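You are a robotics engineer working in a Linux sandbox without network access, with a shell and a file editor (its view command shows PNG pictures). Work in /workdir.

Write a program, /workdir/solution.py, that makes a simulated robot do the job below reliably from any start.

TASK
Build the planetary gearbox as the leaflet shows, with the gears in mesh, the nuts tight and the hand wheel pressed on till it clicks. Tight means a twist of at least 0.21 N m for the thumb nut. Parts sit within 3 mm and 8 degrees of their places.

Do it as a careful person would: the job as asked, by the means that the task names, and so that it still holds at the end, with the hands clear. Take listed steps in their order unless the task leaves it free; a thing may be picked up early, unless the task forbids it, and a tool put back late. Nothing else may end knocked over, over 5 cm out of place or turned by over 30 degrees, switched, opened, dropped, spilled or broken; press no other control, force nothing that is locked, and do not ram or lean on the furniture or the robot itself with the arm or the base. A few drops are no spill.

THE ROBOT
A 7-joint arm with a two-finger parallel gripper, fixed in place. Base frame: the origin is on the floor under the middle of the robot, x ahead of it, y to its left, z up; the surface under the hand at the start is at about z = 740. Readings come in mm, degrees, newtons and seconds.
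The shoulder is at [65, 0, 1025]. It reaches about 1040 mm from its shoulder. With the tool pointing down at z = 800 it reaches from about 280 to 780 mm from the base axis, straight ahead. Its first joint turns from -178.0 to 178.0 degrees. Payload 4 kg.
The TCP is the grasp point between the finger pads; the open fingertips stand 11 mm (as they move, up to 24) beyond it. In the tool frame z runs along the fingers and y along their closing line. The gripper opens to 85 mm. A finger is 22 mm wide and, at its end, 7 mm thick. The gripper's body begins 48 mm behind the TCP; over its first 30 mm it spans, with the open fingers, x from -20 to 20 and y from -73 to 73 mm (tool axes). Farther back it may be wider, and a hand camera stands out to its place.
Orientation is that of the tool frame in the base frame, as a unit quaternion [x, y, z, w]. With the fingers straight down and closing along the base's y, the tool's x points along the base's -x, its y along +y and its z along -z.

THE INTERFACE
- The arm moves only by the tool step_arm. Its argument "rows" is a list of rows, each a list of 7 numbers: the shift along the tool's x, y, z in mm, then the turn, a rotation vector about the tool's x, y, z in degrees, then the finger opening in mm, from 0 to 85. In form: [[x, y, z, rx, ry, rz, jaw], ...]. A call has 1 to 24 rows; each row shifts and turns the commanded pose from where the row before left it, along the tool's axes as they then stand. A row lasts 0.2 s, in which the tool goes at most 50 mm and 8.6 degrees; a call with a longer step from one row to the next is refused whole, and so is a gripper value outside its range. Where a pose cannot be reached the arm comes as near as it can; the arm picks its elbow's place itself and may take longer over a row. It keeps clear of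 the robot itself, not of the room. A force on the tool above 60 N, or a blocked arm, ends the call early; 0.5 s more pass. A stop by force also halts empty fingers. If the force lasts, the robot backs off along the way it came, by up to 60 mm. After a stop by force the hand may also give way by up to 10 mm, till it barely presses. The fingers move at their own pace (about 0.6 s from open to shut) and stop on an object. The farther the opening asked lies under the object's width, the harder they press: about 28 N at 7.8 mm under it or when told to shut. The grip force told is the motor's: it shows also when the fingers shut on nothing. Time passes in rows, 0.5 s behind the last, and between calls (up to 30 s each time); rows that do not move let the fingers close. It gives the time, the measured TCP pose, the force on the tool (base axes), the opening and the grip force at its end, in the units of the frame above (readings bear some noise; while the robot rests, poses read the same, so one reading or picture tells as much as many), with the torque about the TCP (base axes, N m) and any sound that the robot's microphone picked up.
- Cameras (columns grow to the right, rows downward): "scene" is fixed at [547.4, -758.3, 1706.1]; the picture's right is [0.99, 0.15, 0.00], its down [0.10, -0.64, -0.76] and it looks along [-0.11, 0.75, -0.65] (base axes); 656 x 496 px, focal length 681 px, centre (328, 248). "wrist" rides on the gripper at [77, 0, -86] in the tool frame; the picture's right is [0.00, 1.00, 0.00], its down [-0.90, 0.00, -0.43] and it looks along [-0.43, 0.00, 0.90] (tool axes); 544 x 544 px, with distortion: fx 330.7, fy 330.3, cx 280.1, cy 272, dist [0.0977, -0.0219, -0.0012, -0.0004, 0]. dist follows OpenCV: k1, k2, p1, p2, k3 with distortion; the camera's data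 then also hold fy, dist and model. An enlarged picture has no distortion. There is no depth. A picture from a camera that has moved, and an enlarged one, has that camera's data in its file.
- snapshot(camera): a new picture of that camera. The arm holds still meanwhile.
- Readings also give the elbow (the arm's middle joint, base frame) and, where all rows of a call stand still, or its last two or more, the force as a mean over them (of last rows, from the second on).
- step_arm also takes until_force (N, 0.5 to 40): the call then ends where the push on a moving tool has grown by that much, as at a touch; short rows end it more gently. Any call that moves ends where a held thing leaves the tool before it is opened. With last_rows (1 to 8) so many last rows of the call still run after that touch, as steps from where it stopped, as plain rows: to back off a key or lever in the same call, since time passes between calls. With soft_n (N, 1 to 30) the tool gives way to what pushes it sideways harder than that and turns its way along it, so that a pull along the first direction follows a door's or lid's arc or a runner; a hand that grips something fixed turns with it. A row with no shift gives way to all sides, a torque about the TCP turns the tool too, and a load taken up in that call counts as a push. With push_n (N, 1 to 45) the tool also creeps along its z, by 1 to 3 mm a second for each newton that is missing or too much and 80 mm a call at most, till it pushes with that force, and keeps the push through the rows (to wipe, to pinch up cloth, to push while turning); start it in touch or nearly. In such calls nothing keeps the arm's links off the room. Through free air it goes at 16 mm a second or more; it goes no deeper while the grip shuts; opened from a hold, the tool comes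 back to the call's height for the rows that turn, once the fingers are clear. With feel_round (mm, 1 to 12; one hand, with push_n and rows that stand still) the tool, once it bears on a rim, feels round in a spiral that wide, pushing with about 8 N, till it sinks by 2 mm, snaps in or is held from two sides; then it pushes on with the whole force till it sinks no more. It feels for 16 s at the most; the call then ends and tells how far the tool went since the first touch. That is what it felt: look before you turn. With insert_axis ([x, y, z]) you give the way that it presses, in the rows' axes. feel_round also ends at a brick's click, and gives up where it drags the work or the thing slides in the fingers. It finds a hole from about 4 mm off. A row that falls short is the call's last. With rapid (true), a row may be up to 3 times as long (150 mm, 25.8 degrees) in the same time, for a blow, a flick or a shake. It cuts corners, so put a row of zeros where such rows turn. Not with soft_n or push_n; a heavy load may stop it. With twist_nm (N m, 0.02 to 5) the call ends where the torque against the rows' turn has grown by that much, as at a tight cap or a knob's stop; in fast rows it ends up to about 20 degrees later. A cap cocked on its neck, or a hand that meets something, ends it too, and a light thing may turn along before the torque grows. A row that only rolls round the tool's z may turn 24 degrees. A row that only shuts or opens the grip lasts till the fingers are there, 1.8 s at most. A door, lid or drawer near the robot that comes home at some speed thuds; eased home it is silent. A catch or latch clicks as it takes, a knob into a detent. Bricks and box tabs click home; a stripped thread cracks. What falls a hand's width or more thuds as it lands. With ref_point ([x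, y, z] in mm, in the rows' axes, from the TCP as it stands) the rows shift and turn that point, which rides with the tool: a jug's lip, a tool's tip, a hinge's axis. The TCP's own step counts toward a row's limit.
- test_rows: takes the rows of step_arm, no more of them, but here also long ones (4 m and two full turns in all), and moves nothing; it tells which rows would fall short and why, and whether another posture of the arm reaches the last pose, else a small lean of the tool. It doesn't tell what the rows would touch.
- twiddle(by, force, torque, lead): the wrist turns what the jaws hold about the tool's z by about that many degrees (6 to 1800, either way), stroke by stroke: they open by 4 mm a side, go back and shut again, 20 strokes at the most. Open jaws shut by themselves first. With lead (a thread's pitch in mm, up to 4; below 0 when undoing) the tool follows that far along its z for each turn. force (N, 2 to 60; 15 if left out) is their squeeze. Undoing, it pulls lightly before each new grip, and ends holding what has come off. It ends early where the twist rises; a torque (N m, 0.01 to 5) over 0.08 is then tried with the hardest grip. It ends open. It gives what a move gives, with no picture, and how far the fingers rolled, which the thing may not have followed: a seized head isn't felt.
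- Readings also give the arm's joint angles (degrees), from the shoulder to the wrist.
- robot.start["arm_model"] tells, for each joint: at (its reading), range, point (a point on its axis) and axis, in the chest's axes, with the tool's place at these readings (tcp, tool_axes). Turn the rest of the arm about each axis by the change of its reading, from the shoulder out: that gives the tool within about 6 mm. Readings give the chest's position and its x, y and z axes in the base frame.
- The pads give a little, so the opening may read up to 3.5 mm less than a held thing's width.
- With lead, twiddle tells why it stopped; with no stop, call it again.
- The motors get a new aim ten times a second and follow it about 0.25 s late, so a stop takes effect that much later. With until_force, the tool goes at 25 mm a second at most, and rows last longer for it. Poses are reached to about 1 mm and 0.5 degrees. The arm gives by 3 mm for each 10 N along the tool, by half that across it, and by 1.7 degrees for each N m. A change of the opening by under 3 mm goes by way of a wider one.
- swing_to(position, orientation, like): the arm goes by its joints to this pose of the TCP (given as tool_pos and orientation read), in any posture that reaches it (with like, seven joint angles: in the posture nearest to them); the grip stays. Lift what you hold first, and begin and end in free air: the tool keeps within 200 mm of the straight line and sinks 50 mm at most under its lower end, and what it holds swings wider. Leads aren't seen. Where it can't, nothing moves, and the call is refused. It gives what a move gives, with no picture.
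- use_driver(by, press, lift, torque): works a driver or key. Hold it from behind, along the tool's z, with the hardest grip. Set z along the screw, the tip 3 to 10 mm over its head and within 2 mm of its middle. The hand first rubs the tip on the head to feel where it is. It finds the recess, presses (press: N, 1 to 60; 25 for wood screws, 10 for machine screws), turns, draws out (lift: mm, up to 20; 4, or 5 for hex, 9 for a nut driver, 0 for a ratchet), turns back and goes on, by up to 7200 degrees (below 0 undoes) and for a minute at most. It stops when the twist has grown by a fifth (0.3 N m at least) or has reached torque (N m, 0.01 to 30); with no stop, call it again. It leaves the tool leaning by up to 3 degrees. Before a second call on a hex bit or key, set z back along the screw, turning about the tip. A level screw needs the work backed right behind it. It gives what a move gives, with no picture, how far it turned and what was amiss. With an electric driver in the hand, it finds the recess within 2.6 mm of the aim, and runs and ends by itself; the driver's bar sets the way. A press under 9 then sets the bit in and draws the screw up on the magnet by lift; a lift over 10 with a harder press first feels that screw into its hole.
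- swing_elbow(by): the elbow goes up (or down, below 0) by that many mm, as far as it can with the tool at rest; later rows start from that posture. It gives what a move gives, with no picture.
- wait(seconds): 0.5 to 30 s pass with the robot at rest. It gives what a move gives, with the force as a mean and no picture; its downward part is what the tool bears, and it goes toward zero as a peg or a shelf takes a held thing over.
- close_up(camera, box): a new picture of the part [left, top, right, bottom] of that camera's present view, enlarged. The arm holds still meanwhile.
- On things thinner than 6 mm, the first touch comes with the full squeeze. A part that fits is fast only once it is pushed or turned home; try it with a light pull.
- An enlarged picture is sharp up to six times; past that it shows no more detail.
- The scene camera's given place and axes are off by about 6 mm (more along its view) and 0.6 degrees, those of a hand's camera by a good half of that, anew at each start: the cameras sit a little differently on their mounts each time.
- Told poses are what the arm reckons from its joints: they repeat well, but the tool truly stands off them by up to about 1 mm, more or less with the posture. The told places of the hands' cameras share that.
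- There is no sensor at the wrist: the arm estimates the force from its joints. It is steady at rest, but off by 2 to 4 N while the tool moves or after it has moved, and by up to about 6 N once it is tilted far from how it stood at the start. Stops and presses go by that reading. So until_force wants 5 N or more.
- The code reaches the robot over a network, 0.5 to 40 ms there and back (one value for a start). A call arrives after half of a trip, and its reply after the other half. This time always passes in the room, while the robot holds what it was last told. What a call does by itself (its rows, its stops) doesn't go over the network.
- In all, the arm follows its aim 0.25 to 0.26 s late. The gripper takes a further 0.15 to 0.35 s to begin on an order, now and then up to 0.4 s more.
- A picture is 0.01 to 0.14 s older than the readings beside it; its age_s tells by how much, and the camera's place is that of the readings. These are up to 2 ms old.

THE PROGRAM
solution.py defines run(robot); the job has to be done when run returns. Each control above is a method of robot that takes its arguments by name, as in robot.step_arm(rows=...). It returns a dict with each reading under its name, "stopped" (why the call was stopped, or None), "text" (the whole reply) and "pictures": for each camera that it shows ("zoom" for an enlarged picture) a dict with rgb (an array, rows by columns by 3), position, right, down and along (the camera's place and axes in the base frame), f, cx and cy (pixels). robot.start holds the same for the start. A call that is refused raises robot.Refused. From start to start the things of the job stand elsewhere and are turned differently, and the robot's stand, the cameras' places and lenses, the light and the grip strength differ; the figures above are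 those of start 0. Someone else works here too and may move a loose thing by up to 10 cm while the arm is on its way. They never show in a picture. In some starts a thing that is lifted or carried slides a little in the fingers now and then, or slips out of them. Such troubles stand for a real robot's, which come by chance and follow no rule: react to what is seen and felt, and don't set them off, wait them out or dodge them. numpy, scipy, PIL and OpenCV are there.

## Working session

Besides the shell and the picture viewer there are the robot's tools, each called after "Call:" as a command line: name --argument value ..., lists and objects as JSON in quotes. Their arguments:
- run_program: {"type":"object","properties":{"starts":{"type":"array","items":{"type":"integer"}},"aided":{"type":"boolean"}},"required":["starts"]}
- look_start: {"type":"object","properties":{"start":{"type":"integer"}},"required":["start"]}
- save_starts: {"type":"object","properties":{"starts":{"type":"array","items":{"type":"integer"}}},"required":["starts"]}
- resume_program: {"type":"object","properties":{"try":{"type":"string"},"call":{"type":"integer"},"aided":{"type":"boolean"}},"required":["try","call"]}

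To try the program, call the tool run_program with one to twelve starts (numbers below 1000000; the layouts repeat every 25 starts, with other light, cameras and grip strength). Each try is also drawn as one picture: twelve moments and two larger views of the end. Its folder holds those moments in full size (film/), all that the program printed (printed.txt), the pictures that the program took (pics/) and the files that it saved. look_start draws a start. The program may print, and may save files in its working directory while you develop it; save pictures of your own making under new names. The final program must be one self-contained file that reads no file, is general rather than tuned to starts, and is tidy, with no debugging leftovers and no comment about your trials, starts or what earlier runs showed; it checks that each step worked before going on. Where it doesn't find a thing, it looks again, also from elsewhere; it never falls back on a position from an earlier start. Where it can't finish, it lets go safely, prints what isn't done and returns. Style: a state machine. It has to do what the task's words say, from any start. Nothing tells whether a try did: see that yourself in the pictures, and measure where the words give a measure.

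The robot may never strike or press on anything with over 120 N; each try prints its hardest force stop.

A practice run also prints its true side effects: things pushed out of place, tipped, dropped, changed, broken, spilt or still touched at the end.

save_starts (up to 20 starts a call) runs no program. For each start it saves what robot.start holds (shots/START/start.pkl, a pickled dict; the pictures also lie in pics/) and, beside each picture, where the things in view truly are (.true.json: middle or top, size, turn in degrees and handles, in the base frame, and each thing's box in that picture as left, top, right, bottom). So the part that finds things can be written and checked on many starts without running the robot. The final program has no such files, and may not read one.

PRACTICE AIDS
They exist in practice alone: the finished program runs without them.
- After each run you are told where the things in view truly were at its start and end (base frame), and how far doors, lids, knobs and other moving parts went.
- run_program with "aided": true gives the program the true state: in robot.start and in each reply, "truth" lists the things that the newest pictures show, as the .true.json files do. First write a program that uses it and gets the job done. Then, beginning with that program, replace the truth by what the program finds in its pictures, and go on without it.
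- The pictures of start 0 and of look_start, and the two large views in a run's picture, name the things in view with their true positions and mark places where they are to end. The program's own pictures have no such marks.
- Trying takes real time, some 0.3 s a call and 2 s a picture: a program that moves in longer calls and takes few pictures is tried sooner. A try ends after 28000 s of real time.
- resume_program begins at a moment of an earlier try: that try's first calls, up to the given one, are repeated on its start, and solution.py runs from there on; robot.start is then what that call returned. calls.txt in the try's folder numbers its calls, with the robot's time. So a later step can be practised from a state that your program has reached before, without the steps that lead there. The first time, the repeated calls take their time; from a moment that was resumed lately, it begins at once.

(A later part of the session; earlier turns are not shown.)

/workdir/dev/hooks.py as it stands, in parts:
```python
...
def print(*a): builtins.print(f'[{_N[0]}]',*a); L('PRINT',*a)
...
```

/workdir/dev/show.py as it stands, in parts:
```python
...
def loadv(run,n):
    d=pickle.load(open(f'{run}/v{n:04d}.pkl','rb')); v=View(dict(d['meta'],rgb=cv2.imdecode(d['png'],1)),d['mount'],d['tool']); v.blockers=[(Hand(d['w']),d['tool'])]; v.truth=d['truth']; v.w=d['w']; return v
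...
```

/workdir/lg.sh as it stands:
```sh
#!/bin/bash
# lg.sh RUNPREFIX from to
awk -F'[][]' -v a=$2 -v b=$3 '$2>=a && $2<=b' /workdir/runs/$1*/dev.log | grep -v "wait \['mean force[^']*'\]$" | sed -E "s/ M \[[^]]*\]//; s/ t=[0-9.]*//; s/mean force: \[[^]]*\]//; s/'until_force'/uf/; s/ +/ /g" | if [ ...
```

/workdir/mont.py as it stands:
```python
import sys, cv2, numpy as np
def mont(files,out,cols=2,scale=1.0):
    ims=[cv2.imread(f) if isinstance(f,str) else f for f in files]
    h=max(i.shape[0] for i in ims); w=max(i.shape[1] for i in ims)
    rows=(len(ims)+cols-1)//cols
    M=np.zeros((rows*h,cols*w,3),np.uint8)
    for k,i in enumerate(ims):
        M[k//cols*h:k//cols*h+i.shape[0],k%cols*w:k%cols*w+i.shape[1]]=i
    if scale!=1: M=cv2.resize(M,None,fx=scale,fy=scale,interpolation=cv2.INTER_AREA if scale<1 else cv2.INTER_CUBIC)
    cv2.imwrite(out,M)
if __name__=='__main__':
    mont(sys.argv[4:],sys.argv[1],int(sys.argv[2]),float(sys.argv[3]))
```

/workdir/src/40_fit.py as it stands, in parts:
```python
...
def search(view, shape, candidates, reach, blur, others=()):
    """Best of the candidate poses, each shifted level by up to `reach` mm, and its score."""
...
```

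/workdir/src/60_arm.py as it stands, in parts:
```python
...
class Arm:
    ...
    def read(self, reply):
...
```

```bash
cd /workdir && cat dev/hooks.py dev/x2.py dev/show.py dev/lib.py dev/ed.py; ls runs dev tmp; nproc
```

```text
# ================= DEV HOOKS (not in the final program)
import pickle, time, sys, builtins
np.set_printoptions(precision=2,suppress=True,linewidth=200)
_LOG=open('dev.log','w'); _N=[0]; _J=[None]; _V=[0]; _T0=time.time()
def L(*a): builtins.print(f'[{_N[0]}]',*a,file=_LOG,flush=True)
def print(*a): builtins.print(f'[{_N[0]}]',*a); L('PRINT',*a)
class _R:
    def __init__(s,r): s.r=r; s.start=r.start; s.Refused=r.Refused
    def __getattr__(s,n):
        f=getattr(s.r,n)
        def g(**k):
            _N[0]+=1
            try: r=f(**k)
            except s.Refused as e: L('REFUSED',n,e); raise
            if n in('snapshot','close_up'):
                s.truth=r.get('truth')
            elif n not in('wait','test_rows'):
                o={a:b for a,b in k.items() if a not in('rows','position','orientation','like')}
                known=('clock','tool_pos','orientation','wrist_force','torque','width','finger_force','joint angles','elbow','chest','joints allow')
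                extra=[l for l in r['text'].split('\n') if not l.startswith(known)]
                ex=' | '.join(extra).replace("the force on the tool changed by as much as was asked; the commanded pose now lies on the row's line, as far along as the tool got",'TOUCH')
                L(' ',n if n!='step_arm' else f"mv{len(k['rows'])}",o or '',f"t={r['clock']}",r['tool_pos'],'F',r['wrist_force'],'M',r['torque'],'w',r['width'],r['finger_force'],'q',[round(x) for x in r['joint angles']],ex)
            elif n=='wait':
                extra=[l for l in r['text'].split('\n') if not l.startswith(('clock','tool_pos','orientation','wrist_force','torque','width','finger_force','joint angles','elbow','chest','joints allow'))]
                if extra: L('  wait',extra)
            return r
        return g
_view=Eye.view
def _v(self,pic):
    v=_view(self,pic); v.n=_N[0]
    meta={k:x for k,x in pic.items() if k!='rgb'}
    pickle.dump(dict(meta=meta,png=cv2.imencode('.png',v.rgb)[1],mount=self.mount,tool=v.tool,w=self.arm.width,truth=getattr(self.robot,'truth',None)),open(f'v{v.n:04d}.pkl','wb'))
    return v
Eye.view=_v
_refine=refine
def refine(views,shape,T,sigma=LEVEL,**o):
    U,q=_refine(views,shape,T,sigma,**o); v=views[0]; fn=sys._getframe(1).f_code.co_name
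    if not v.dist.any() and hasattr(v,'n'):
        name=next((p.name for p in PARTS if p.shape is shape),'plate')
        L('   fit',fn,name,f'q={q:.2f}',U[:3,3],f'yaw {yaw_of(U):.2f} tilt {tilt_of(U):.2f}','d',untwist(inv(T)@U))
        with open('fits.pkl','ab') as f: pickle.dump((v.n,fn,name,T,U,q),f)
    return U,q
_h=Job.height
def _height(self):
    h=_h(self)
    if h<10 and getattr(self,'_n',0)!=_N[0]:
        self._n=_N[0]; L('   offset',(inv(self.arm.T)@self.target)[:3,3]-self.load.T[:3,3],'aim',untwist(inv(self.arm.T)@self.arm.aim)[:3])
    return h
Job.height=_height
def _dump(job):
    ids={id(p):('P',i) for i,p in enumerate(PARTS)}; ids[id(job.robot)]=('R',0)
    ids.update({id(c):('C',c.__name__) for c in globals().values() if isinstance(c,type) and c.__module__==Job.__module__})
    def flat(o,memo):
        if id(o) in ids: return ('@',)+ids[id(o)]
        if isinstance(o,(list,tuple)): return type(o)(flat(x,memo) for x in o)
        if isinstance(o,Shape): return ('@','B',0)
        if id(type(o)) in ids:
            if id(o) not in memo:
                memo[id(o)]=d={'@cls':type(o).__name__}; d.update({k:flat(x,memo) for k,x in vars(o).items()})
                if isinstance(o,View): d.update(rgb=None,_slopes=None,_fields={})
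                if isinstance(o,Arm): d.update(reply=None)
            return memo[id(o)]
        return o
    return flat(job,{})
def _load(d,robot):
    memo={}
    def up(o):
        if isinstance(o,tuple) and len(o)==3 and isinstance(o[0],str) and o[0]=='@':
            return PARTS[o[2]] if o[1]=='P' else robot if o[1]=='R' else None
        if isinstance(o,(list,tuple)): return type(o)(up(x) for x in o)
        if isinstance(o,dict) and '@cls' in o:
            if id(o) not in memo:
                memo[id(o)]=x=object.__new__(globals()[o['@cls']]); vars(x).update({k:up(y) for k,y in o.items() if k!='@cls'})
            return memo[id(o)]
        return o
    job=up(d)
    if job.bench and job.bench.boards:
        sh,B,_=leaflet_board(*job.bench.plan.leaflet(job.bench.plate)); job.bench.boards=[(sh,B)]
    return job
STOP=lambda job,state: False
RESUME=None; LOOKAROUND=False
def run(robot):
    import zlib
    robot=_R(robot)
    if RESUME:
        n,name,d=pickle.loads(zlib.decompress(RESUME)); job=_load(d,robot); job.arm.read(robot.r.wait(seconds=0.5)); _N[0]=n+1; state=getattr(job,name)
        for k,x in vars(Job.__new__(Job)).items(): vars(job).setdefault(k,x)
    else:
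        job=Job(robot); state=job.survey
    _J[0]=job
    while state is not None:
        st=job.step
        L('STATE',state.__name__,(job.steps.index(st),st.part.name) if st else '',f'real {time.time()-_T0:.0f}')
        if state.__name__ in('choose','grasp','carry','insert','screw','press','lost','set_down'):
            open(f's{_N[0]:04d}_{state.__name__}.z','wb').write(zlib.compress(pickle.dumps((_N[0],state.__name__,_dump(job)))))
        if state.__name__=='insert': L('   load',untwist(job.load.T@pose(yaw=-yaw_of(DOWN@job.load.T))@DOWN),'target',untwist(inv(job.bench.plate@st.seat)@job.target))
        if state.__name__=='lost' and LOOKAROUND:
            job.pilot.travel(job.pilot.lookout(placed(job.arm.T,[*job.arm.T[:2,3],750])[:3,3],330),jaw=85); robot.wait(seconds=3); job.eye.look(); L('DROPPED',[t for t in robot.truth or [] if t['name']==st.part.name])
        if STOP(job,state): break
        prev=state; state=job.advance(state) if hasattr(job,'advance') else state()
        if prev.__name__=='survey' and job.bench: L('   mount',untwist(job.eye.mount),'plate',untwist(job.bench.plate),[(t.part.name,*np.round(t.T[:2,3]).astype(int).tolist(),round(t.quality,2)) for t in job.bench.loose])
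        if prev.__name__=='check' and st.fitted: L('   seated',untwist(inv(job.bench.plate@st.seat)@st.fitted.T))
# practice only: release parts on the move and see how they land
def _choose(self):
    arm,pilot,bench=self.arm,self.pilot,self.bench
    key=int(round(bench.plate[0,3]/35.4)),int(round(bench.plate[1,3]/35.4))
    h,v={(13,9):(100,28),(12,12):(35,28),(11,13):(35,14),(15,11):(18,20)}[key]
    L('EXP',h,v)
    for thing in [t for t in bench.loose if t.part not in(RING,BRIDGE) and arm.bearing(t.middle())[0]<690]:
        self.step=next(s for s in self.steps if s.part is thing.part); self.step.setbacks=0
        self.thing=min([t for t in bench.loose if t.part is thing.part],key=lambda t:apart(t.T,thing.T))
        if self.locate().__name__!='grasp' or self.grasp().__name__!='carry':
            if self.load: self.let_go()
            continue
        p0=self.thing.T[:3,3]; pts=bench.obstacles()
        def room(a):
            q=p0[:2]+polar(70,a); return min(np.linalg.norm(pts[:,:2]-q,axis=1).min(),np.linalg.norm(pts[:,:2]-(p0[:2]+polar(130,a)),axis=1).min()+10,bench.plan.inside(q)-20,690-arm.bearing(p0[:2]+polar(150,a))[0]+60,np.abs(apply(inv(bench.plate),[*q,740])[:2]).max()-100)
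        a=max(range(0,360,15),key=room)
        arm.move(raised(arm.aim,h-12))
        d=arm.aim[:3,:3].T@np.r_[polar(v,a),0]; n=1 if v>20 else 2
        r=arm.control('step_arm',rows=[[*d.tolist(),0,0,0,arm.jaw if k<n else thing.part.width+20] for k in range(n+3)]); arm.jaw=thing.part.width+20
        self.load=None; self.robot.wait(seconds=4)
        q=np.r_[p0[:2]+polar(70,a),750]
        pilot.travel(pilot.lookout(q,330),jaw=85); self.eye.look()
        ts=[t for t in self.robot.truth if t['name']==thing.part.name and not any(o.part is thing.part and np.hypot(*(o.T[:2,3]-t['centre'][:2]))<3 for o in bench.loose)]
        if not ts: L('DROP',thing.part.name,'not in view'); continue
        t=min(ts,key=lambda t:np.linalg.norm(t['centre']-q)); c=np.array(t['centre'])
        L('DROP',thing.part.name,'room',round(room(a)),'along/across',(pose(yaw=-a)[:2,:2]@(c-p0)[:2]).round(),'z',c[2],'tilt',t['tilt'])
        if c[2]<700: continue
        if t['tilt']>5:
            rr,az=arm.bearing(c)
            for roll in (-70,0,70):
                pilot.travel(arm.stance(min(rr,680),az,TABLE+135,roll)); self.eye.look(); w=self.eye.close_up(c+np.r_[np.eye(3),-np.eye(3)]*38); L('VIEWS',w.n,json.dumps(t))
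        bench.loose.append(Thing(thing.part,pose(*c[:2],TABLE)))
    return None
import json
_choose.__name__='choose'; Job.choose=_choose
exec(open('/workdir/dev/lib.py').read())
def loadv(run,n):
    d=pickle.load(open(f'{run}/v{n:04d}.pkl','rb')); v=View(dict(d['meta'],rgb=cv2.imdecode(d['png'],1)),d['mount'],d['tool']); v.blockers=[(Hand(d['w']),d['tool'])]; v.truth=d['truth']; v.w=d['w']; return v
def fits(run):
    out=[]
    with open(f'{run}/fits.pkl','rb') as f:
        try:
            while 1: out.append(pickle.load(f))
        except EOFError: return out
SH={p.name:p.shape for p in PARTS}; SH['plate']=PLATE
if sys.argv[0].endswith('show.py'):
    run=glob.glob('/workdir/runs/'+sys.argv[1]+'*')[0]; F=fits(run); ims=[]
    for n in map(int,sys.argv[2:]):
        fs=[f for f in F if f[0]==n]; best={}
        for f in fs: best[(f[2],)+tuple(np.round(f[4][:2,3]/30))]=f
        im=draw(loadv(run,n),[(SH[f[2]],f[4]) for f in best.values()],scale=0.75); cv2.putText(im,str(n),(4,16),0,.6,(0,255,255),2); ims.append(im)
    mont(ims,'/workdir/tmp/a.png',min(4,len(ims)))
import glob,sys,pickle,json
sys.path.insert(0,'/workdir')
for _f in sorted(glob.glob('/workdir/src/*.py')): exec(compile(open(_f).read(),_f,'exec'))
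from mont import mont
np.set_printoptions(precision=2,suppress=True,linewidth=170)
def draw(v,items,others=(),scale=1,col=(255,0,255)):
    im=cv2.resize(v.rgb[...,::-1],None,fx=scale,fy=scale,interpolation=cv2.INTER_CUBIC)
    for sh,T in items:
        p,t=v.edges(sh,T,others)
        for u in (v.project(apply(T,p))+.5)*scale-.5: im[int(round(u[1])),int(round(u[0]))]=col
    return im
def ortho(v,T,z,half,res):
    g=np.arange(-half,half+1e-6,1/res); X,Y=np.meshgrid(g,-g)
    return sample(v.rgb[...,::-1],v.project(apply(T,np.stack([X,Y,0*X+z],-1))))

def sub(p,a,b):
    p='/workdir/'+(p if '/' in p else 'src/'+p); s=open(p).read(); assert s.count(a)==1,(p,a,s.count(a)); open(p,'w').write(s.replace(a,b))
def between(p,a,b,new):
    p='/workdir/'+(p if '/' in p else 'src/'+p); s=open(p).read(); i=s.index(a); j=s.index(b,i); open(p,'w').write(s[:i]+new+s[j:])
dev:
base0.py
c1.py
c2.py
c3.py
d1.py
d2.py
e1.py
e2.py
e3.py
e4.py
ed.py
geo0.pkl
hooks.py
lib.py
m1.py
m2.py
m3.pkl
m3.py
m4.py
show.py
t.py
x1.py
x2.py

runs:
002_start0
003_start0
004_start0
005_start0
006_start26
006_start53
006_start85
008_start0
009_start0
010_start0
011_start0
012_start25
012_start26
012_start27
012_start28
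012_start29
012_start30
012_start31
012_start32
013_start25
013_start29
013_start30
013_start31
013_start32
013_start33
013_start34
013_start35
013_start36
013_start51
013_start52
013_start53
014_start30
014_start34
014_start35
014_start51

tmp:
a.png
b.png
cal25.pkl
cal26.pkl
cal27.pkl
cal28.pkl
cal29.pkl
cal30.pkl
cal31.pkl
cal32.pkl
2
```

View /workdir/start0/pics/000_scene.png

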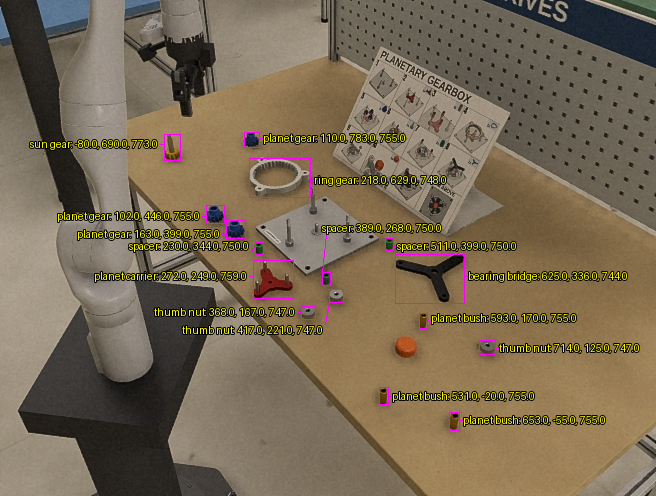

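```bash
cd /workdir && grep -H "left the tool" runs/013_*/dev.log | cut -c1-250; echo; ./lg.sh 013_start25 190 208; echo; ./lg.sh 013_start36 72 88; echo; grep -H "twiddle" runs/013_start33/dev.log | sed -E "s/ t=.* M / M /; s/ q \[[^]]*\]//" | cut -c1-260
```

```text
runs/013_start25/dev.log:[203]   mv23  t=295.8 [263.6, 439.6, 884.7] F [1.1, -0.6, 1.1] M [0.04, 0.05, 0.24] w 12.8 0.1 q [62, 33, -4, 93, 3, 54, -48] heard: thud | stopped in row 20: the held thing left the tool; the commanded pose is now the measur
runs/013_start33/dev.log:[454]   mv17  t=850.0 [500.1, 379.4, 866.9] F [0.7, -0.9, -0.8] M [0.33, 0.18, -0.11] w 17.1 0.1 q [23, 51, -37, 70, 30, 68, 96] heard: thud | stopped in row 16: the held thing left the tool; the commanded pose is now the mea
runs/013_start33/dev.log:[547]   mv24  t=1181.1 [706.8, 106.7, 867.7] F [0.3, -0.9, -0.2] M [0.47, 0.08, -0.02] w 17.9 0.0 q [10, 56, 2, 48, -2, 75, -2] stopped in row 9: the held thing left the tool; the commanded pose is now the measured one
runs/013_start36/dev.log:[84]   mv17  t=143.4 [326.5, 294.5, 877.3] F [0.1, 1.3, 0.1] M [-0.13, -0.04, 0.06] w 4.4 0.1 q [39, 25, -12, 110, 7, 45, -9] stopped in row 7: the held thing left the tool; the commanded pose is now the measured one

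[191] fit refit planet gear q=0.91 [372.98 443.61 762.01] yaw 14.25 tilt 0.00 d [-0.02 0.04 0.62 0. 0. 0.04]
[191] seated [ 0.82 -0.24 0.62 0. 0. -30.63]
[191] STATE choose (5, 'planet gear') real 198
[191] STATE locate (6, 'planet gear') real 198
[192] mv10 [99.3, 412.9, 881.8] F [2.6, 0.6, 1.0] w 85.2 0.1 
[195] fit measure planet gear q=0.93 [102.18 446.8 740. ] yaw 10.41 tilt 0.00 d [-0.1 -0. 0. 0. 0. 0.05]
[195] STATE grasp (6, 'planet gear') real 201
[196] mv4 [102.0, 446.3, 807.0] F [1.3, -0.7, -0.3] w 38.8 0.0 
[198] fit measure planet gear q=0.91 [102.34 446.98 740. ] yaw 10.41 tilt 0.00 d [ 0.18 0.15 0. 0. 0. -0. ]
[199] mv1 [102.9, 447.0, 798.2] F [0.5, -1.5, 1.0] w 38.8 0.1 
[200] mv4 {uf: 8} [102.7, 447.0, 781.6] F [1.5, -0.5, 0.0] w 38.8 0.1 
[201] mv2 [102.8, 447.0, 781.7] F [2.0, -0.2, 0.3] w 22.0 19.4 
[202] mv2 [102.8, 446.9, 794.0] F [2.2, -1.1, -0.6] w 22.0 19.6 
[202] STATE carry (6, 'planet gear') real 205
[203] mv23 [263.6, 439.6, 884.7] F [1.1, -0.6, 1.1] w 12.8 0.1 heard: thud | stopped in row 20: the held thing left the tool; the commanded pose is now the measured one
[203] STATE lost (6, 'planet gear') real 207
[204] mv9 [258.1, 429.4, 988.0] F [1.2, 0.0, 0.1] w 85.2 0.1 heard: thud
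[207] DROPPED [{'name': 'planet gear', 'centre': [-312.0, 621.0, 17.0], 'size': [41.0, 41.0, 30.0], 'yaw': 130.0, 'tilt': 118, 'foot_top_z': [-15.0, 49.0]}, {'name': 'planet gear', 'centre': [372.0, 443.0, 776.0], 'size': [41.0, 41.0, 30.0], 'yaw': 104.0, 'til
[207] PRINT planet gear: slipped from the fingers
[207] STATE survey (6, 'planet gear') real 210
[208] mv6 [257.1, 430.3, 1129.9] F [2.0, -0.4, 0.7] w 85.2 0.0 

[72] fit refit planet carrier q=0.88 [452.78 383.21 752.3 ] yaw -75.11 tilt 0.00 d [-0.02 -0.01 -0.13 0. 0. -0.22]
[72] seated [ 0.28 0.3 -0.13 -0. -0. -120.22]
[72] STATE choose (0, 'planet carrier') real 106
[72] STATE locate (1, 'planet bush') real 106
[73] mv12 [284.5, 250.7, 870.9] F [0.3, 1.6, 1.9] w 84.8 0.0 
[76] fit measure planet bush q=0.99 [309.09 279.08 740. ] yaw 1.03 tilt 0.00 d [-0.08 0.01 0. 0. 0. 0.77]
[76] STATE grasp (1, 'planet bush') real 110
[77] mv4 [308.9, 278.6, 807.8] F [0.6, 1.8, 0.8] w 30.4 0.1 
[79] fit measure planet bush q=0.98 [309.01 278.92 740. ] yaw 0.88 tilt 0.00 d [-0.08 -0.16 0. 0. 0. -0.15]
[80] mv1 [309.1, 278.9, 799.3] F [0.4, -0.2, 1.4] w 30.4 0.0 
[81] mv6 {uf: 8} [308.7, 278.7, 773.0] F [-0.8, 1.6, 1.5] w 30.4 0.2 
[82] mv2 [308.7, 278.7, 773.1] F [-0.7, 1.4, 1.2] w 13.6 17.8 
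[83] mv2 [309.5, 279.4, 785.9] F [0.3, -0.2, 0.8] w 13.6 18.5 
[83] STATE carry (1, 'planet bush') real 114
[84] mv17 [326.5, 294.5, 877.3] F [0.1, 1.3, 0.1] w 4.4 0.1 stopped in row 7: the held thing left the tool; the commanded pose is now the measured one
[84] STATE lost (1, 'planet bush') real 115
[85] mv5 [318.4, 285.7, 987.3] F [1.2, 2.4, 1.3] w 85.2 0.0 
[88] DROPPED [{'name': 'planet bush', 'centre': [660.0, 327.0, 755.0], 'size': [14.0, 14.0, 30.0], 'yaw': 162.0, 'tilt': 0, 'foot_top_z': [740.0, 770.0]}, {'name': 'planet bush', 'centre': [479.0, 134.0, 755.0], 'size': [14.0, 14.0, 30.0], 'yaw': -118.0, 'tilt
[88] PRINT planet bush: slipped from the fingers
[88] STATE survey (1, 'planet bush') real 118

runs/013_start33/dev.log:[430]   twiddle {'by': 900, 'torque': 0.15, 'lead': 1.25} M [0.1, 0.11, -0.12] w 41.2 0.1 mean force: [0.35, -0.22, 0.27] | fingers rolled: 780.0 | strokes: 5
runs/013_start33/dev.log:[431]   twiddle {'by': 900, 'torque': 0.15, 'lead': 1.25} M [0.3, 0.01, -0.15] w 41.7 0.1 mean force: [1.24, -0.75, -1.17] | fingers rolled: 900.0 | strokes: 6
runs/013_start33/dev.log:[432]   twiddle {'by': 900, 'torque': 0.15, 'lead': 1.25} M [0.44, -0.02, -0.16] w 41.7 0.0 mean force: [0.29, -0.75, -0.45] | fingers rolled: 476.0 | strokes: 5 | stopped: the twist at the wrist rose to the torque asked for
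runs/013_start33/dev.log:[433]   twiddle {'by': 45, 'torque': 0.31, 'lead': 1.25} M [0.47, 0.0, -0.06] w 41.7 0.0 mean force: [0.43, -1.97, -0.84] | fingers rolled: 45.0 | strokes: 1
runs/013_start33/dev.log:[434]   twiddle {'by': 45, 'torque': 0.27, 'lead': 1.25} M [0.38, 0.1, -0.05] w 42.0 0.0 mean force: [1.03, -1.17, -0.37] | fingers rolled: 45.0 | strokes: 1
runs/013_start33/dev.log:[435]   twiddle {'by': 45, 'torque': 0.24, 'lead': 1.25} M [0.35, 0.08, -0.01] w 42.0 0.0 mean force: [0.22, -1.04, 0.17] | fingers rolled: 45.0 | strokes: 1
runs/013_start33/dev.log:[436]   twiddle {'by': 45, 'torque': 0.22, 'lead': 1.25} M [0.38, 0.03, -0.19] w 42.8 0.1 mean force: [1.08, -1.67, -0.08] | fingers rolled: 27.0 | strokes: 2 | stopped: the twist at the wrist rose to the torque asked for
runs/013_start33/dev.log:[507]   twiddle {'by': 900, 'torque': 0.15, 'lead': 1.25} M [0.26, 0.09, -0.09] w 41.7 0.0 mean force: [0.62, -0.63, -0.28] | fingers rolled: 900.0 | strokes: 6
runs/013_start33/dev.log:[508]   twiddle {'by': 900, 'torque': 0.15, 'lead': 1.25} M [0.25, 0.13, -0.05] w 41.7 0.0 mean force: [2.42, -1.03, -0.35] | fingers rolled: 840.0 | strokes: 6
runs/013_start33/dev.log:[509]   twiddle {'by': 900, 'torque': 0.15, 'lead': 1.25} M [0.41, 0.0, 0.02] w 41.7 0.1 mean force: [0.2, -1.4, -0.67] | fingers rolled: 425.0 | strokes: 5 | stopped: the twist at the wrist rose to the torque asked for
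runs/013_start33/dev.log:[510]   twiddle {'by': 45, 'torque': 0.31, 'lead': 1.25} M [0.46, -0.04, -0.17] w 41.7 0.1 mean force: [0.73, -1.48, -0.1] | fingers rolled: 45.0 | strokes: 2
runs/013_start33/dev.log:[511]   twiddle {'by': 45, 'torque': 0.27, 'lead': 1.25} M [0.45, -0.04, -0.04] w 42.0 0.0 mean force: [0.49, -1.44, -1.29] | fingers rolled: 45.0 | strokes: 1
runs/013_start33/dev.log:[512]   twiddle {'by': 45, 'torque': 0.24, 'lead': 1.25} M [0.4, 0.01, -0.07] w 42.3 0.1 mean force: [0.0, -1.87, 0.0] | fingers rolled: 10.0 | strokes: 2 | stopped: the twist at the wrist rose to the torque asked for
runs/013_start33/dev.log:[600]   twiddle {'by': 900, 'torque': 0.15, 'lead': 1.25} M [0.46, 0.25, -0.06] w 42.3 0.1 mean force: [1.77, -1.74, -0.61] | fingers rolled: 900.0 | strokes: 6
runs/013_start33/dev.log:[601]   twiddle {'by': 900, 'torque': 0.15, 'lead': 1.25} M [0.36, 0.25, -0.11] w 41.7 0.0 mean force: [1.51, -1.04, 0.35] | fingers rolled: 900.0 | strokes: 6
runs/013_start33/dev.log:[602]   twiddle {'by': 900, 'torque': 0.15, 'lead': 1.25} M [0.45, 0.2, -0.11] w 41.7 0.0 mean force: [1.03, -0.93, -0.42] | fingers rolled: 342.0 | strokes: 4 | stopped: the twist at the wrist rose to the torque asked for
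runs/013_start33/dev.log:[603]   twiddle {'by': 45, 'torque': 0.31, 'lead': 1.25} M [0.38, 0.1, -0.05] w 41.7 0.1 mean force: [0.93, -1.48, -0.77] | fingers rolled: 45.0 | strokes: 1
runs/013_start33/dev.log:[604]   twiddle {'by': 45, 'torque': 0.27, 'lead': 1.25} M [0.45, 0.05, -0.11] w 41.7 0.1 mean force: [1.19, -1.86, -0.76] | fingers rolled: 16.0 | strokes: 2 | stopped: the twist at the wrist rose to the torque asked for
```

```bash
cd /workdir && for r in runs/013_*; do grep -H "fit look_at_load" $r/dev.log; done | python3 -c "
import sys,re
for l in sys.stdin:
    m=re.search(r'start(\d+).*\[(\d+)\].*look_at_load (.*) q=([\d.]+).* d \[(.*)\]',l)
    d=list(map(float,m[5].split()))
    if float(m[4])<0.72 or max(map(abs,d[:3]))>1.5 or max(map(abs,d[3:]))>1.5: print(m[1],m[2],m[3],m[4],d)
"; for r in runs/013_*; do echo $r $(grep -h "offset" $r/dev.log | python3 -c "
import sys,re,numpy as np
a=np.array([list(map(float,re.search(r'offset \[([^]]*)\]',l)[1].split())) for l in sys.stdin]); print(len(a),a.mean(0).round(2),a.std(0).round(2))"); done
```

```text
25 59 planet carrier 0.94 [-0.67, 1.22, -1.66, 2.9, 1.65, 0.05]
31 180 planet gear 0.63 [0.12, 0.45, 0.86, -0.3, 0.25, -2.34]
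31 190 planet gear 0.61 [0.26, 0.54, 0.46, 0.65, -0.57, -2.2]
31 200 planet gear 0.61 [0.21, 0.27, 0.23, 0.51, -0.41, -0.15]
31 210 planet gear 0.60 [0.09, 0.15, 0.06, 0.23, -0.15, -0.29]
31 220 planet gear 0.59 [0.05, 0.04, 0.05, 0.04, -0.08, -0.5]
31 230 planet gear 0.60 [-0.02, 0.05, -0.0, 0.13, 0.03, 0.33]
31 240 planet gear 0.58 [0.01, 0.01, -0.01, 0.11, -0.04, -0.11]
31 250 planet gear 0.60 [-0.01, 0.05, 0.03, 0.07, 0.04, 0.66]
33 131 planet bush 0.40 [0.22, -0.34, 0.1, -1.27, -0.32, -0.0]
33 134 planet bush 0.25 [0.29, -0.03, 0.07, -0.86, -0.38, 0.0]
33 176 ring gear 0.69 [-0.62, -1.09, -2.03, -2.03, 0.96, 0.91]
34 449 thumb nut 0.93 [1.02, -0.03, 1.68, -0.63, 0.52, -0.0]
35 246 planet gear 0.93 [0.18, 0.23, 1.66, 0.16, -0.19, -0.29]
52 325 spacer 0.69 [0.31, 0.31, 0.23, 0.66, -0.37, 0.0]
52 472 thumb nut 0.83 [0.51, -0.25, 0.66, -1.55, -0.25, 0.0]
runs/013_start25 7 [-0.17 -0. -0.2 ] [0.15 0.26 0.49]
runs/013_start29 14 [-0.2 0.04 0.34] [0.26 0.31 0.53]
runs/013_start30 14 [-0.01 -0.03 -0. ] [0.33 0.32 0.6 ]
runs/013_start31 5 [-0.32 -0.03 -0.07] [0.28 0.48 0.52]
runs/013_start32 14 [-0.12 0.21 0.31] [0.4 0.37 0.66]
runs/013_start33 14 [-0.33 -0.12 0.27] [0.17 0.35 0.75]
runs/013_start34 14 [-0.14 0.04 0.34] [0.29 0.31 0.67]
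runs/013_start35 14 [-0.04 -0.04 0.07] [0.23 0.3 0.54]
runs/013_start36 3 [-0.29 -0.32 0.04] [0.22 0.49 0.68]
runs/013_start51 14 [-0.14 0.27 0.39] [0.44 0.34 0.65]
runs/013_start52 14 [-0.24 0.03 0.14] [0.41 0.24 0.58]
runs/013_start53 14 [-0.21 -0.1 0.01] [0.34 0.25 0.69]
```

```bash
cd /workdir && grep -h "DROP\|VIEWS\|EXP" runs/014_*/dev.log | cut -c1-170
```

```text
[51] EXP 35 14
[69] DROP planet bush room 56 along/across [37.  0.] z 755.0 tilt 0
[86] DROP spacer room 78 along/across [40.  2.] z 750.0 tilt 0
[103] DROP thumb nut room 65 along/across [ 4. -3.] z 747.0 tilt 180
[107] VIEWS 107 {"name": "thumb nut", "centre": [451.0, 128.0, 747.0], "size": [28.0, 28.0, 14.0], "yaw": -24.0, "tilt": 180, "foot_top_z": [740.0, 754.0]}
[111] VIEWS 111 {"name": "thumb nut", "centre": [451.0, 128.0, 747.0], "size": [28.0, 28.0, 14.0], "yaw": -24.0, "tilt": 180, "foot_top_z": [740.0, 754.0]}
[115] VIEWS 115 {"name": "thumb nut", "centre": [451.0, 128.0, 747.0], "size": [28.0, 28.0, 14.0], "yaw": -24.0, "tilt": 180, "foot_top_z": [740.0, 754.0]}
[132] DROP spacer room 79 along/across [35. -4.] z 750.0 tilt 0
[149] DROP spacer room 55 along/across [38. -3.] z 750.0 tilt 0
[166] DROP planet carrier room 71 along/across [54.  6.] z 759.0 tilt 0
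[183] DROP sun gear room 41 along/across [48.  2.] z 773.0 tilt 0
[200] DROP planet gear room 67 along/across [45.  0.] z 755.0 tilt 0
[218] DROP planet bush room 93 along/across [51.  8.] z 747.0 tilt 90
[222] VIEWS 222 {"name": "planet bush", "centre": [656.0, 24.0, 747.0], "size": [14.0, 14.0, 30.0], "yaw": -103.0, "tilt": 90, "foot_top_z": [739.0, 755.0]}
[226] VIEWS 226 {"name": "planet bush", "centre": [656.0, 24.0, 747.0], "size": [14.0, 14.0, 30.0], "yaw": -103.0, "tilt": 90, "foot_top_z": [739.0, 755.0]}
[230] VIEWS 230 {"name": "planet bush", "centre": [656.0, 24.0, 747.0], "size": [14.0, 14.0, 30.0], "yaw": -103.0, "tilt": 90, "foot_top_z": [739.0, 755.0]}
[247] DROP thumb nut room 82 along/across [52. -4.] z 747.0 tilt 0
[45] EXP 35 28
[63] DROP planet bush room 44 along/across [62. -1.] z 755.0 tilt 0
[80] DROP hand wheel not in view
[97] DROP spacer room 62 along/across [85. 15.] z 749.0 tilt 90
[101] VIEWS 101 {"name": "spacer", "centre": [504.0, 78.0, 749.0], "size": [18.0, 18.0, 20.0], "yaw": 136.0, "tilt": 90, "foot_top_z": [737.0, 761.0]}
[105] VIEWS 105 {"name": "spacer", "centre": [504.0, 78.0, 749.0], "size": [18.0, 18.0, 20.0], "yaw": 136.0, "tilt": 90, "foot_top_z": [737.0, 761.0]}
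[109] VIEWS 109 {"name": "spacer", "centre": [504.0, 78.0, 749.0], "size": [18.0, 18.0, 20.0], "yaw": 136.0, "tilt": 90, "foot_top_z": [737.0, 761.0]}
[126] DROP planet bush room 45 along/across [61. -0.] z 747.0 tilt 90
[130] VIEWS 130 {"name": "planet bush", "centre": [397.0, 194.0, 747.0], "size": [14.0, 14.0, 30.0], "yaw": -156.0, "tilt": 90, "foot_top_z": [739.0, 755.0]}
[134] VIEWS 134 {"name": "planet bush", "centre": [397.0, 194.0, 747.0], "size": [14.0, 14.0, 30.0], "yaw": -156.0, "tilt": 90, "foot_top_z": [739.0, 755.0]}
[138] VIEWS 138 {"name": "planet bush", "centre": [397.0, 194.0, 747.0], "size": [14.0, 14.0, 30.0], "yaw": -156.0, "tilt": 90, "foot_top_z": [739.0, 755.0]}
[155] DROP thumb nut room 40 along/across [47. -6.] z 754.0 tilt 90
[159] VIEWS 159 {"name": "thumb nut", "centre": [462.0, 145.0, 754.0], "size": [28.0, 28.0, 14.0], "yaw": 21.0, "tilt": 90, "foot_top_z": [735.0, 773.0]}
[163] VIEWS 163 {"name": "thumb nut", "centre": [462.0, 145.0, 754.0], "size": [28.0, 28.0, 14.0], "yaw": 21.0, "tilt": 90, "foot_top_z": [735.0, 773.0]}
[167] VIEWS 167 {"name": "thumb nut", "centre": [462.0, 145.0, 754.0], "size": [28.0, 28.0, 14.0], "yaw": 21.0, "tilt": 90, "foot_top_z": [735.0, 773.0]}
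[184] DROP spacer room 55 along/across [76.  9.] z 749.0 tilt 90
[188] VIEWS 188 {"name": "spacer", "centre": [305.0, 318.0, 749.0], "size": [18.0, 18.0, 20.0], "yaw": -94.0, "tilt": 90, "foot_top_z": [736.0, 762.0]}
[192] VIEWS 192 {"name": "spacer", "centre": [305.0, 318.0, 749.0], "size": [18.0, 18.0, 20.0], "yaw": -94.0, "tilt": 90, "foot_top_z": [736.0, 762.0]}
[196] VIEWS 196 {"name": "spacer", "centre": [305.0, 318.0, 749.0], "size": [18.0, 18.0, 20.0], "yaw": -94.0, "tilt": 90, "foot_top_z": [736.0, 762.0]}
[213] DROP planet carrier room 70 along/across [78.  9.] z 759.0 tilt 0
[230] DROP planet gear room 41 along/across [74. -4.] z 755.0 tilt 0
[247] DROP planet gear room 61 along/across [67.  1.] z 755.0 tilt 0
[264] DROP spacer room 61 along/across [45. -1.] z 750.0 tilt 0
[281] DROP thumb nut room 52 along/across [54.  0.] z 747.0 tilt 0
[45] EXP 18 20
[63] DROP spacer room 37 along/across [78. 13.] z 750.0 tilt 0
[80] DROP planet carrier room 60 along/across [60. -2.] z 759.0 tilt 0
[97] DROP planet bush room 51 along/across [62. 16.] z 747.0 tilt 90
[101] VIEWS 101 {"name": "planet bush", "centre": [581.0, 119.0, 747.0], "size": [14.0, 14.0, 30.0], "yaw": -116.0, "tilt": 90, "foot_top_z": [738.0, 756.0]}
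[105] VIEWS 105 {"name": "planet bush", "centre": [581.0, 119.0, 747.0], "size": [14.0, 14.0, 30.0], "yaw": -116.0, "tilt": 90, "foot_top_z": [738.0, 756.0]}
[109] VIEWS 109 {"name": "planet bush", "centre": [581.0, 119.0, 747.0], "size": [14.0, 14.0, 30.0], "yaw": -116.0, "tilt": 90, "foot_top_z": [738.0, 756.0]}
[126] DROP planet bush room 41 along/across [73.  4.] z 747.0 tilt 90
[130] VIEWS 130 {"name": "planet bush", "centre": [366.0, 283.0, 747.0], "size": [14.0, 14.0, 30.0], "yaw": 31.0, "tilt": 90, "foot_top_z": [739.0, 755.0]}
[134] VIEWS 134 {"name": "planet bush", "centre": [366.0, 283.0, 747.0], "size": [14.0, 14.0, 30.0], "yaw": 31.0, "tilt": 90, "foot_top_z": [739.0, 755.0]}
[138] VIEWS 138 {"name": "planet bush", "centre": [366.0, 283.0, 747.0], "size": [14.0, 14.0, 30.0], "yaw": 31.0, "tilt": 90, "foot_top_z": [739.0, 755.0]}
[158] DROP planet gear room 79 along/across [70.  0.] z 755.0 tilt 0
[175] DROP planet gear room 44 along/across [56.  6.] z 755.0 tilt 0
[192] DROP sun gear room 101 along/across [90. -1.] z 773.0 tilt 0
[209] DROP thumb nut room 48 along/across [68. -1.] z 747.0 tilt 0
[226] DROP hand wheel not in view
[243] DROP spacer room 35 along/across [59.  5.] z 750.0 tilt 0
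[45] EXP 100 28
[63] DROP spacer room 30 along/across [84.  7.] z 749.0 tilt 90
[67] VIEWS 67 {"name": "spacer", "centre": [587.0, -2.0, 749.0], "size": [18.0, 18.0, 20.0], "yaw": -171.0, "tilt": 90, "foot_top_z": [737.0, 762.0]}
[71] VIEWS 71 {"name": "spacer", "centre": [587.0, -2.0, 749.0], "size": [18.0, 18.0, 20.0], "yaw": -171.0, "tilt": 90, "foot_top_z": [737.0, 762.0]}
[75] VIEWS 75 {"name": "spacer", "centre": [587.0, -2.0, 749.0], "size": [18.0, 18.0, 20.0], "yaw": -171.0, "tilt": 90, "foot_top_z": [737.0, 762.0]}
[92] DROP thumb nut room 84 along/across [-55.  71.] z 747.0 tilt 180
[96] VIEWS 96 {"name": "thumb nut", "centre": [504.0, -59.0, 747.0], "size": [28.0, 28.0, 14.0], "yaw": -30.0, "tilt": 180, "foot_top_z": [740.0, 754.0]}
[100] VIEWS 100 {"name": "thumb nut", "centre": [504.0, -59.0, 747.0], "size": [28.0, 28.0, 14.0], "yaw": -30.0, "tilt": 180, "foot_top_z": [740.0, 754.0]}
[104] VIEWS 104 {"name": "thumb nut", "centre": [504.0, -59.0, 747.0], "size": [28.0, 28.0, 14.0], "yaw": -30.0, "tilt": 180, "foot_top_z": [740.0, 754.0]}
[121] DROP thumb nut room 72 along/across [ 62. -53.] z 747.0 tilt 180
[125] VIEWS 125 {"name": "thumb nut", "centre": [437.0, 40.0, 747.0], "size": [28.0, 28.0, 14.0], "yaw": -104.0, "tilt": 180, "foot_top_z": [740.0, 754.0]}
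[129] VIEWS 129 {"name": "thumb nut", "centre": [437.0, 40.0, 747.0], "size": [28.0, 28.0, 14.0], "yaw": -104.0, "tilt": 180, "foot_top_z": [740.0, 754.0]}
[133] VIEWS 133 {"name": "thumb nut", "centre": [437.0, 40.0, 747.0], "size": [28.0, 28.0, 14.0], "yaw": -104.0, "tilt": 180, "foot_top_z": [740.0, 754.0]}
[150] DROP planet carrier room 65 along/across [54. -4.] z 759.0 tilt 0
[167] DROP spacer room 57 along/across [ 70. -11.] z 750.0 tilt 0
[184] DROP planet gear room 85 along/across [56. -1.] z 755.0 tilt 0
[201] DROP spacer room 56 along/across [ 11. -78.] z 749.0 tilt 90
[205] VIEWS 205 {"name": "spacer", "centre": [141.0, 406.0, 749.0], "size": [18.0, 18.0, 20.0], "yaw": 100.0, "tilt": 90, "foot_top_z": [737.0, 761.0]}
[209] VIEWS 209 {"name": "spacer", "centre": [141.0, 406.0, 749.0], "size": [18.0, 18.0, 20.0], "yaw": 100.0, "tilt": 90, "foot_top_z": [737.0, 761.0]}
[213] VIEWS 213 {"name": "spacer", "centre": [141.0, 406.0, 749.0], "size": [18.0, 18.0, 20.0], "yaw": 100.0, "tilt": 90, "foot_top_z": [737.0, 761.0]}
[230] DROP planet gear room 80 along/across [ 62. -10.] z 755.0 tilt 0
[247] DROP sun gear room 87 along/across [62. 15.] z 773.0 tilt 0
[272] DROP hand wheel not in view
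[289] DROP planet bush room 66 along/across [72. -2.] z 755.0 tilt 0
[306] DROP planet bush room 64 along/across [25. -9.] z 747.0 tilt 90
[310] VIEWS 310 {"name": "planet bush", "centre": [612.0, -23.0, 747.0], "size": [14.0, 14.0, 30.0], "yaw": -166.0, "tilt": 90, "foot_top_z": [738.0, 756.0]}
[314] VIEWS 314 {"name": "planet bush", "centre": [612.0, -23.0, 747.0], "size": [14.0, 14.0, 30.0], "yaw": -166.0, "tilt": 90, "foot_top_z": [738.0, 756.0]}
[318] VIEWS 318 {"name": "planet bush", "centre": [612.0, -23.0, 747.0], "size": [14.0, 14.0, 30.0], "yaw": -166.0, "tilt": 90, "foot_top_z": [738.0, 756.0]}
```

```bash
cd /workdir && cat > dev/t.py <<'E'
exec(open('/workdir/dev/show.py').read())
ims=[]
for s,ns in ((30,(107,111,222,226)),(34,(159,163,167,130)),(34,(138,101,105,109))):
    for n in ns:
        v=loadv(f'runs/014_start{s}',n); h=v.size[0]//2; ims.append(cv2.resize(v.rgb[h-130:h+130,h-130:h+130,::-1],None,fx=1.3,fy=1.3,interpolation=cv2.INTER_CUBIC))
print(v.size)
mont(ims,'tmp/a.png',4)
E
python3 dev/t.py
```

```text
[544 544]
```

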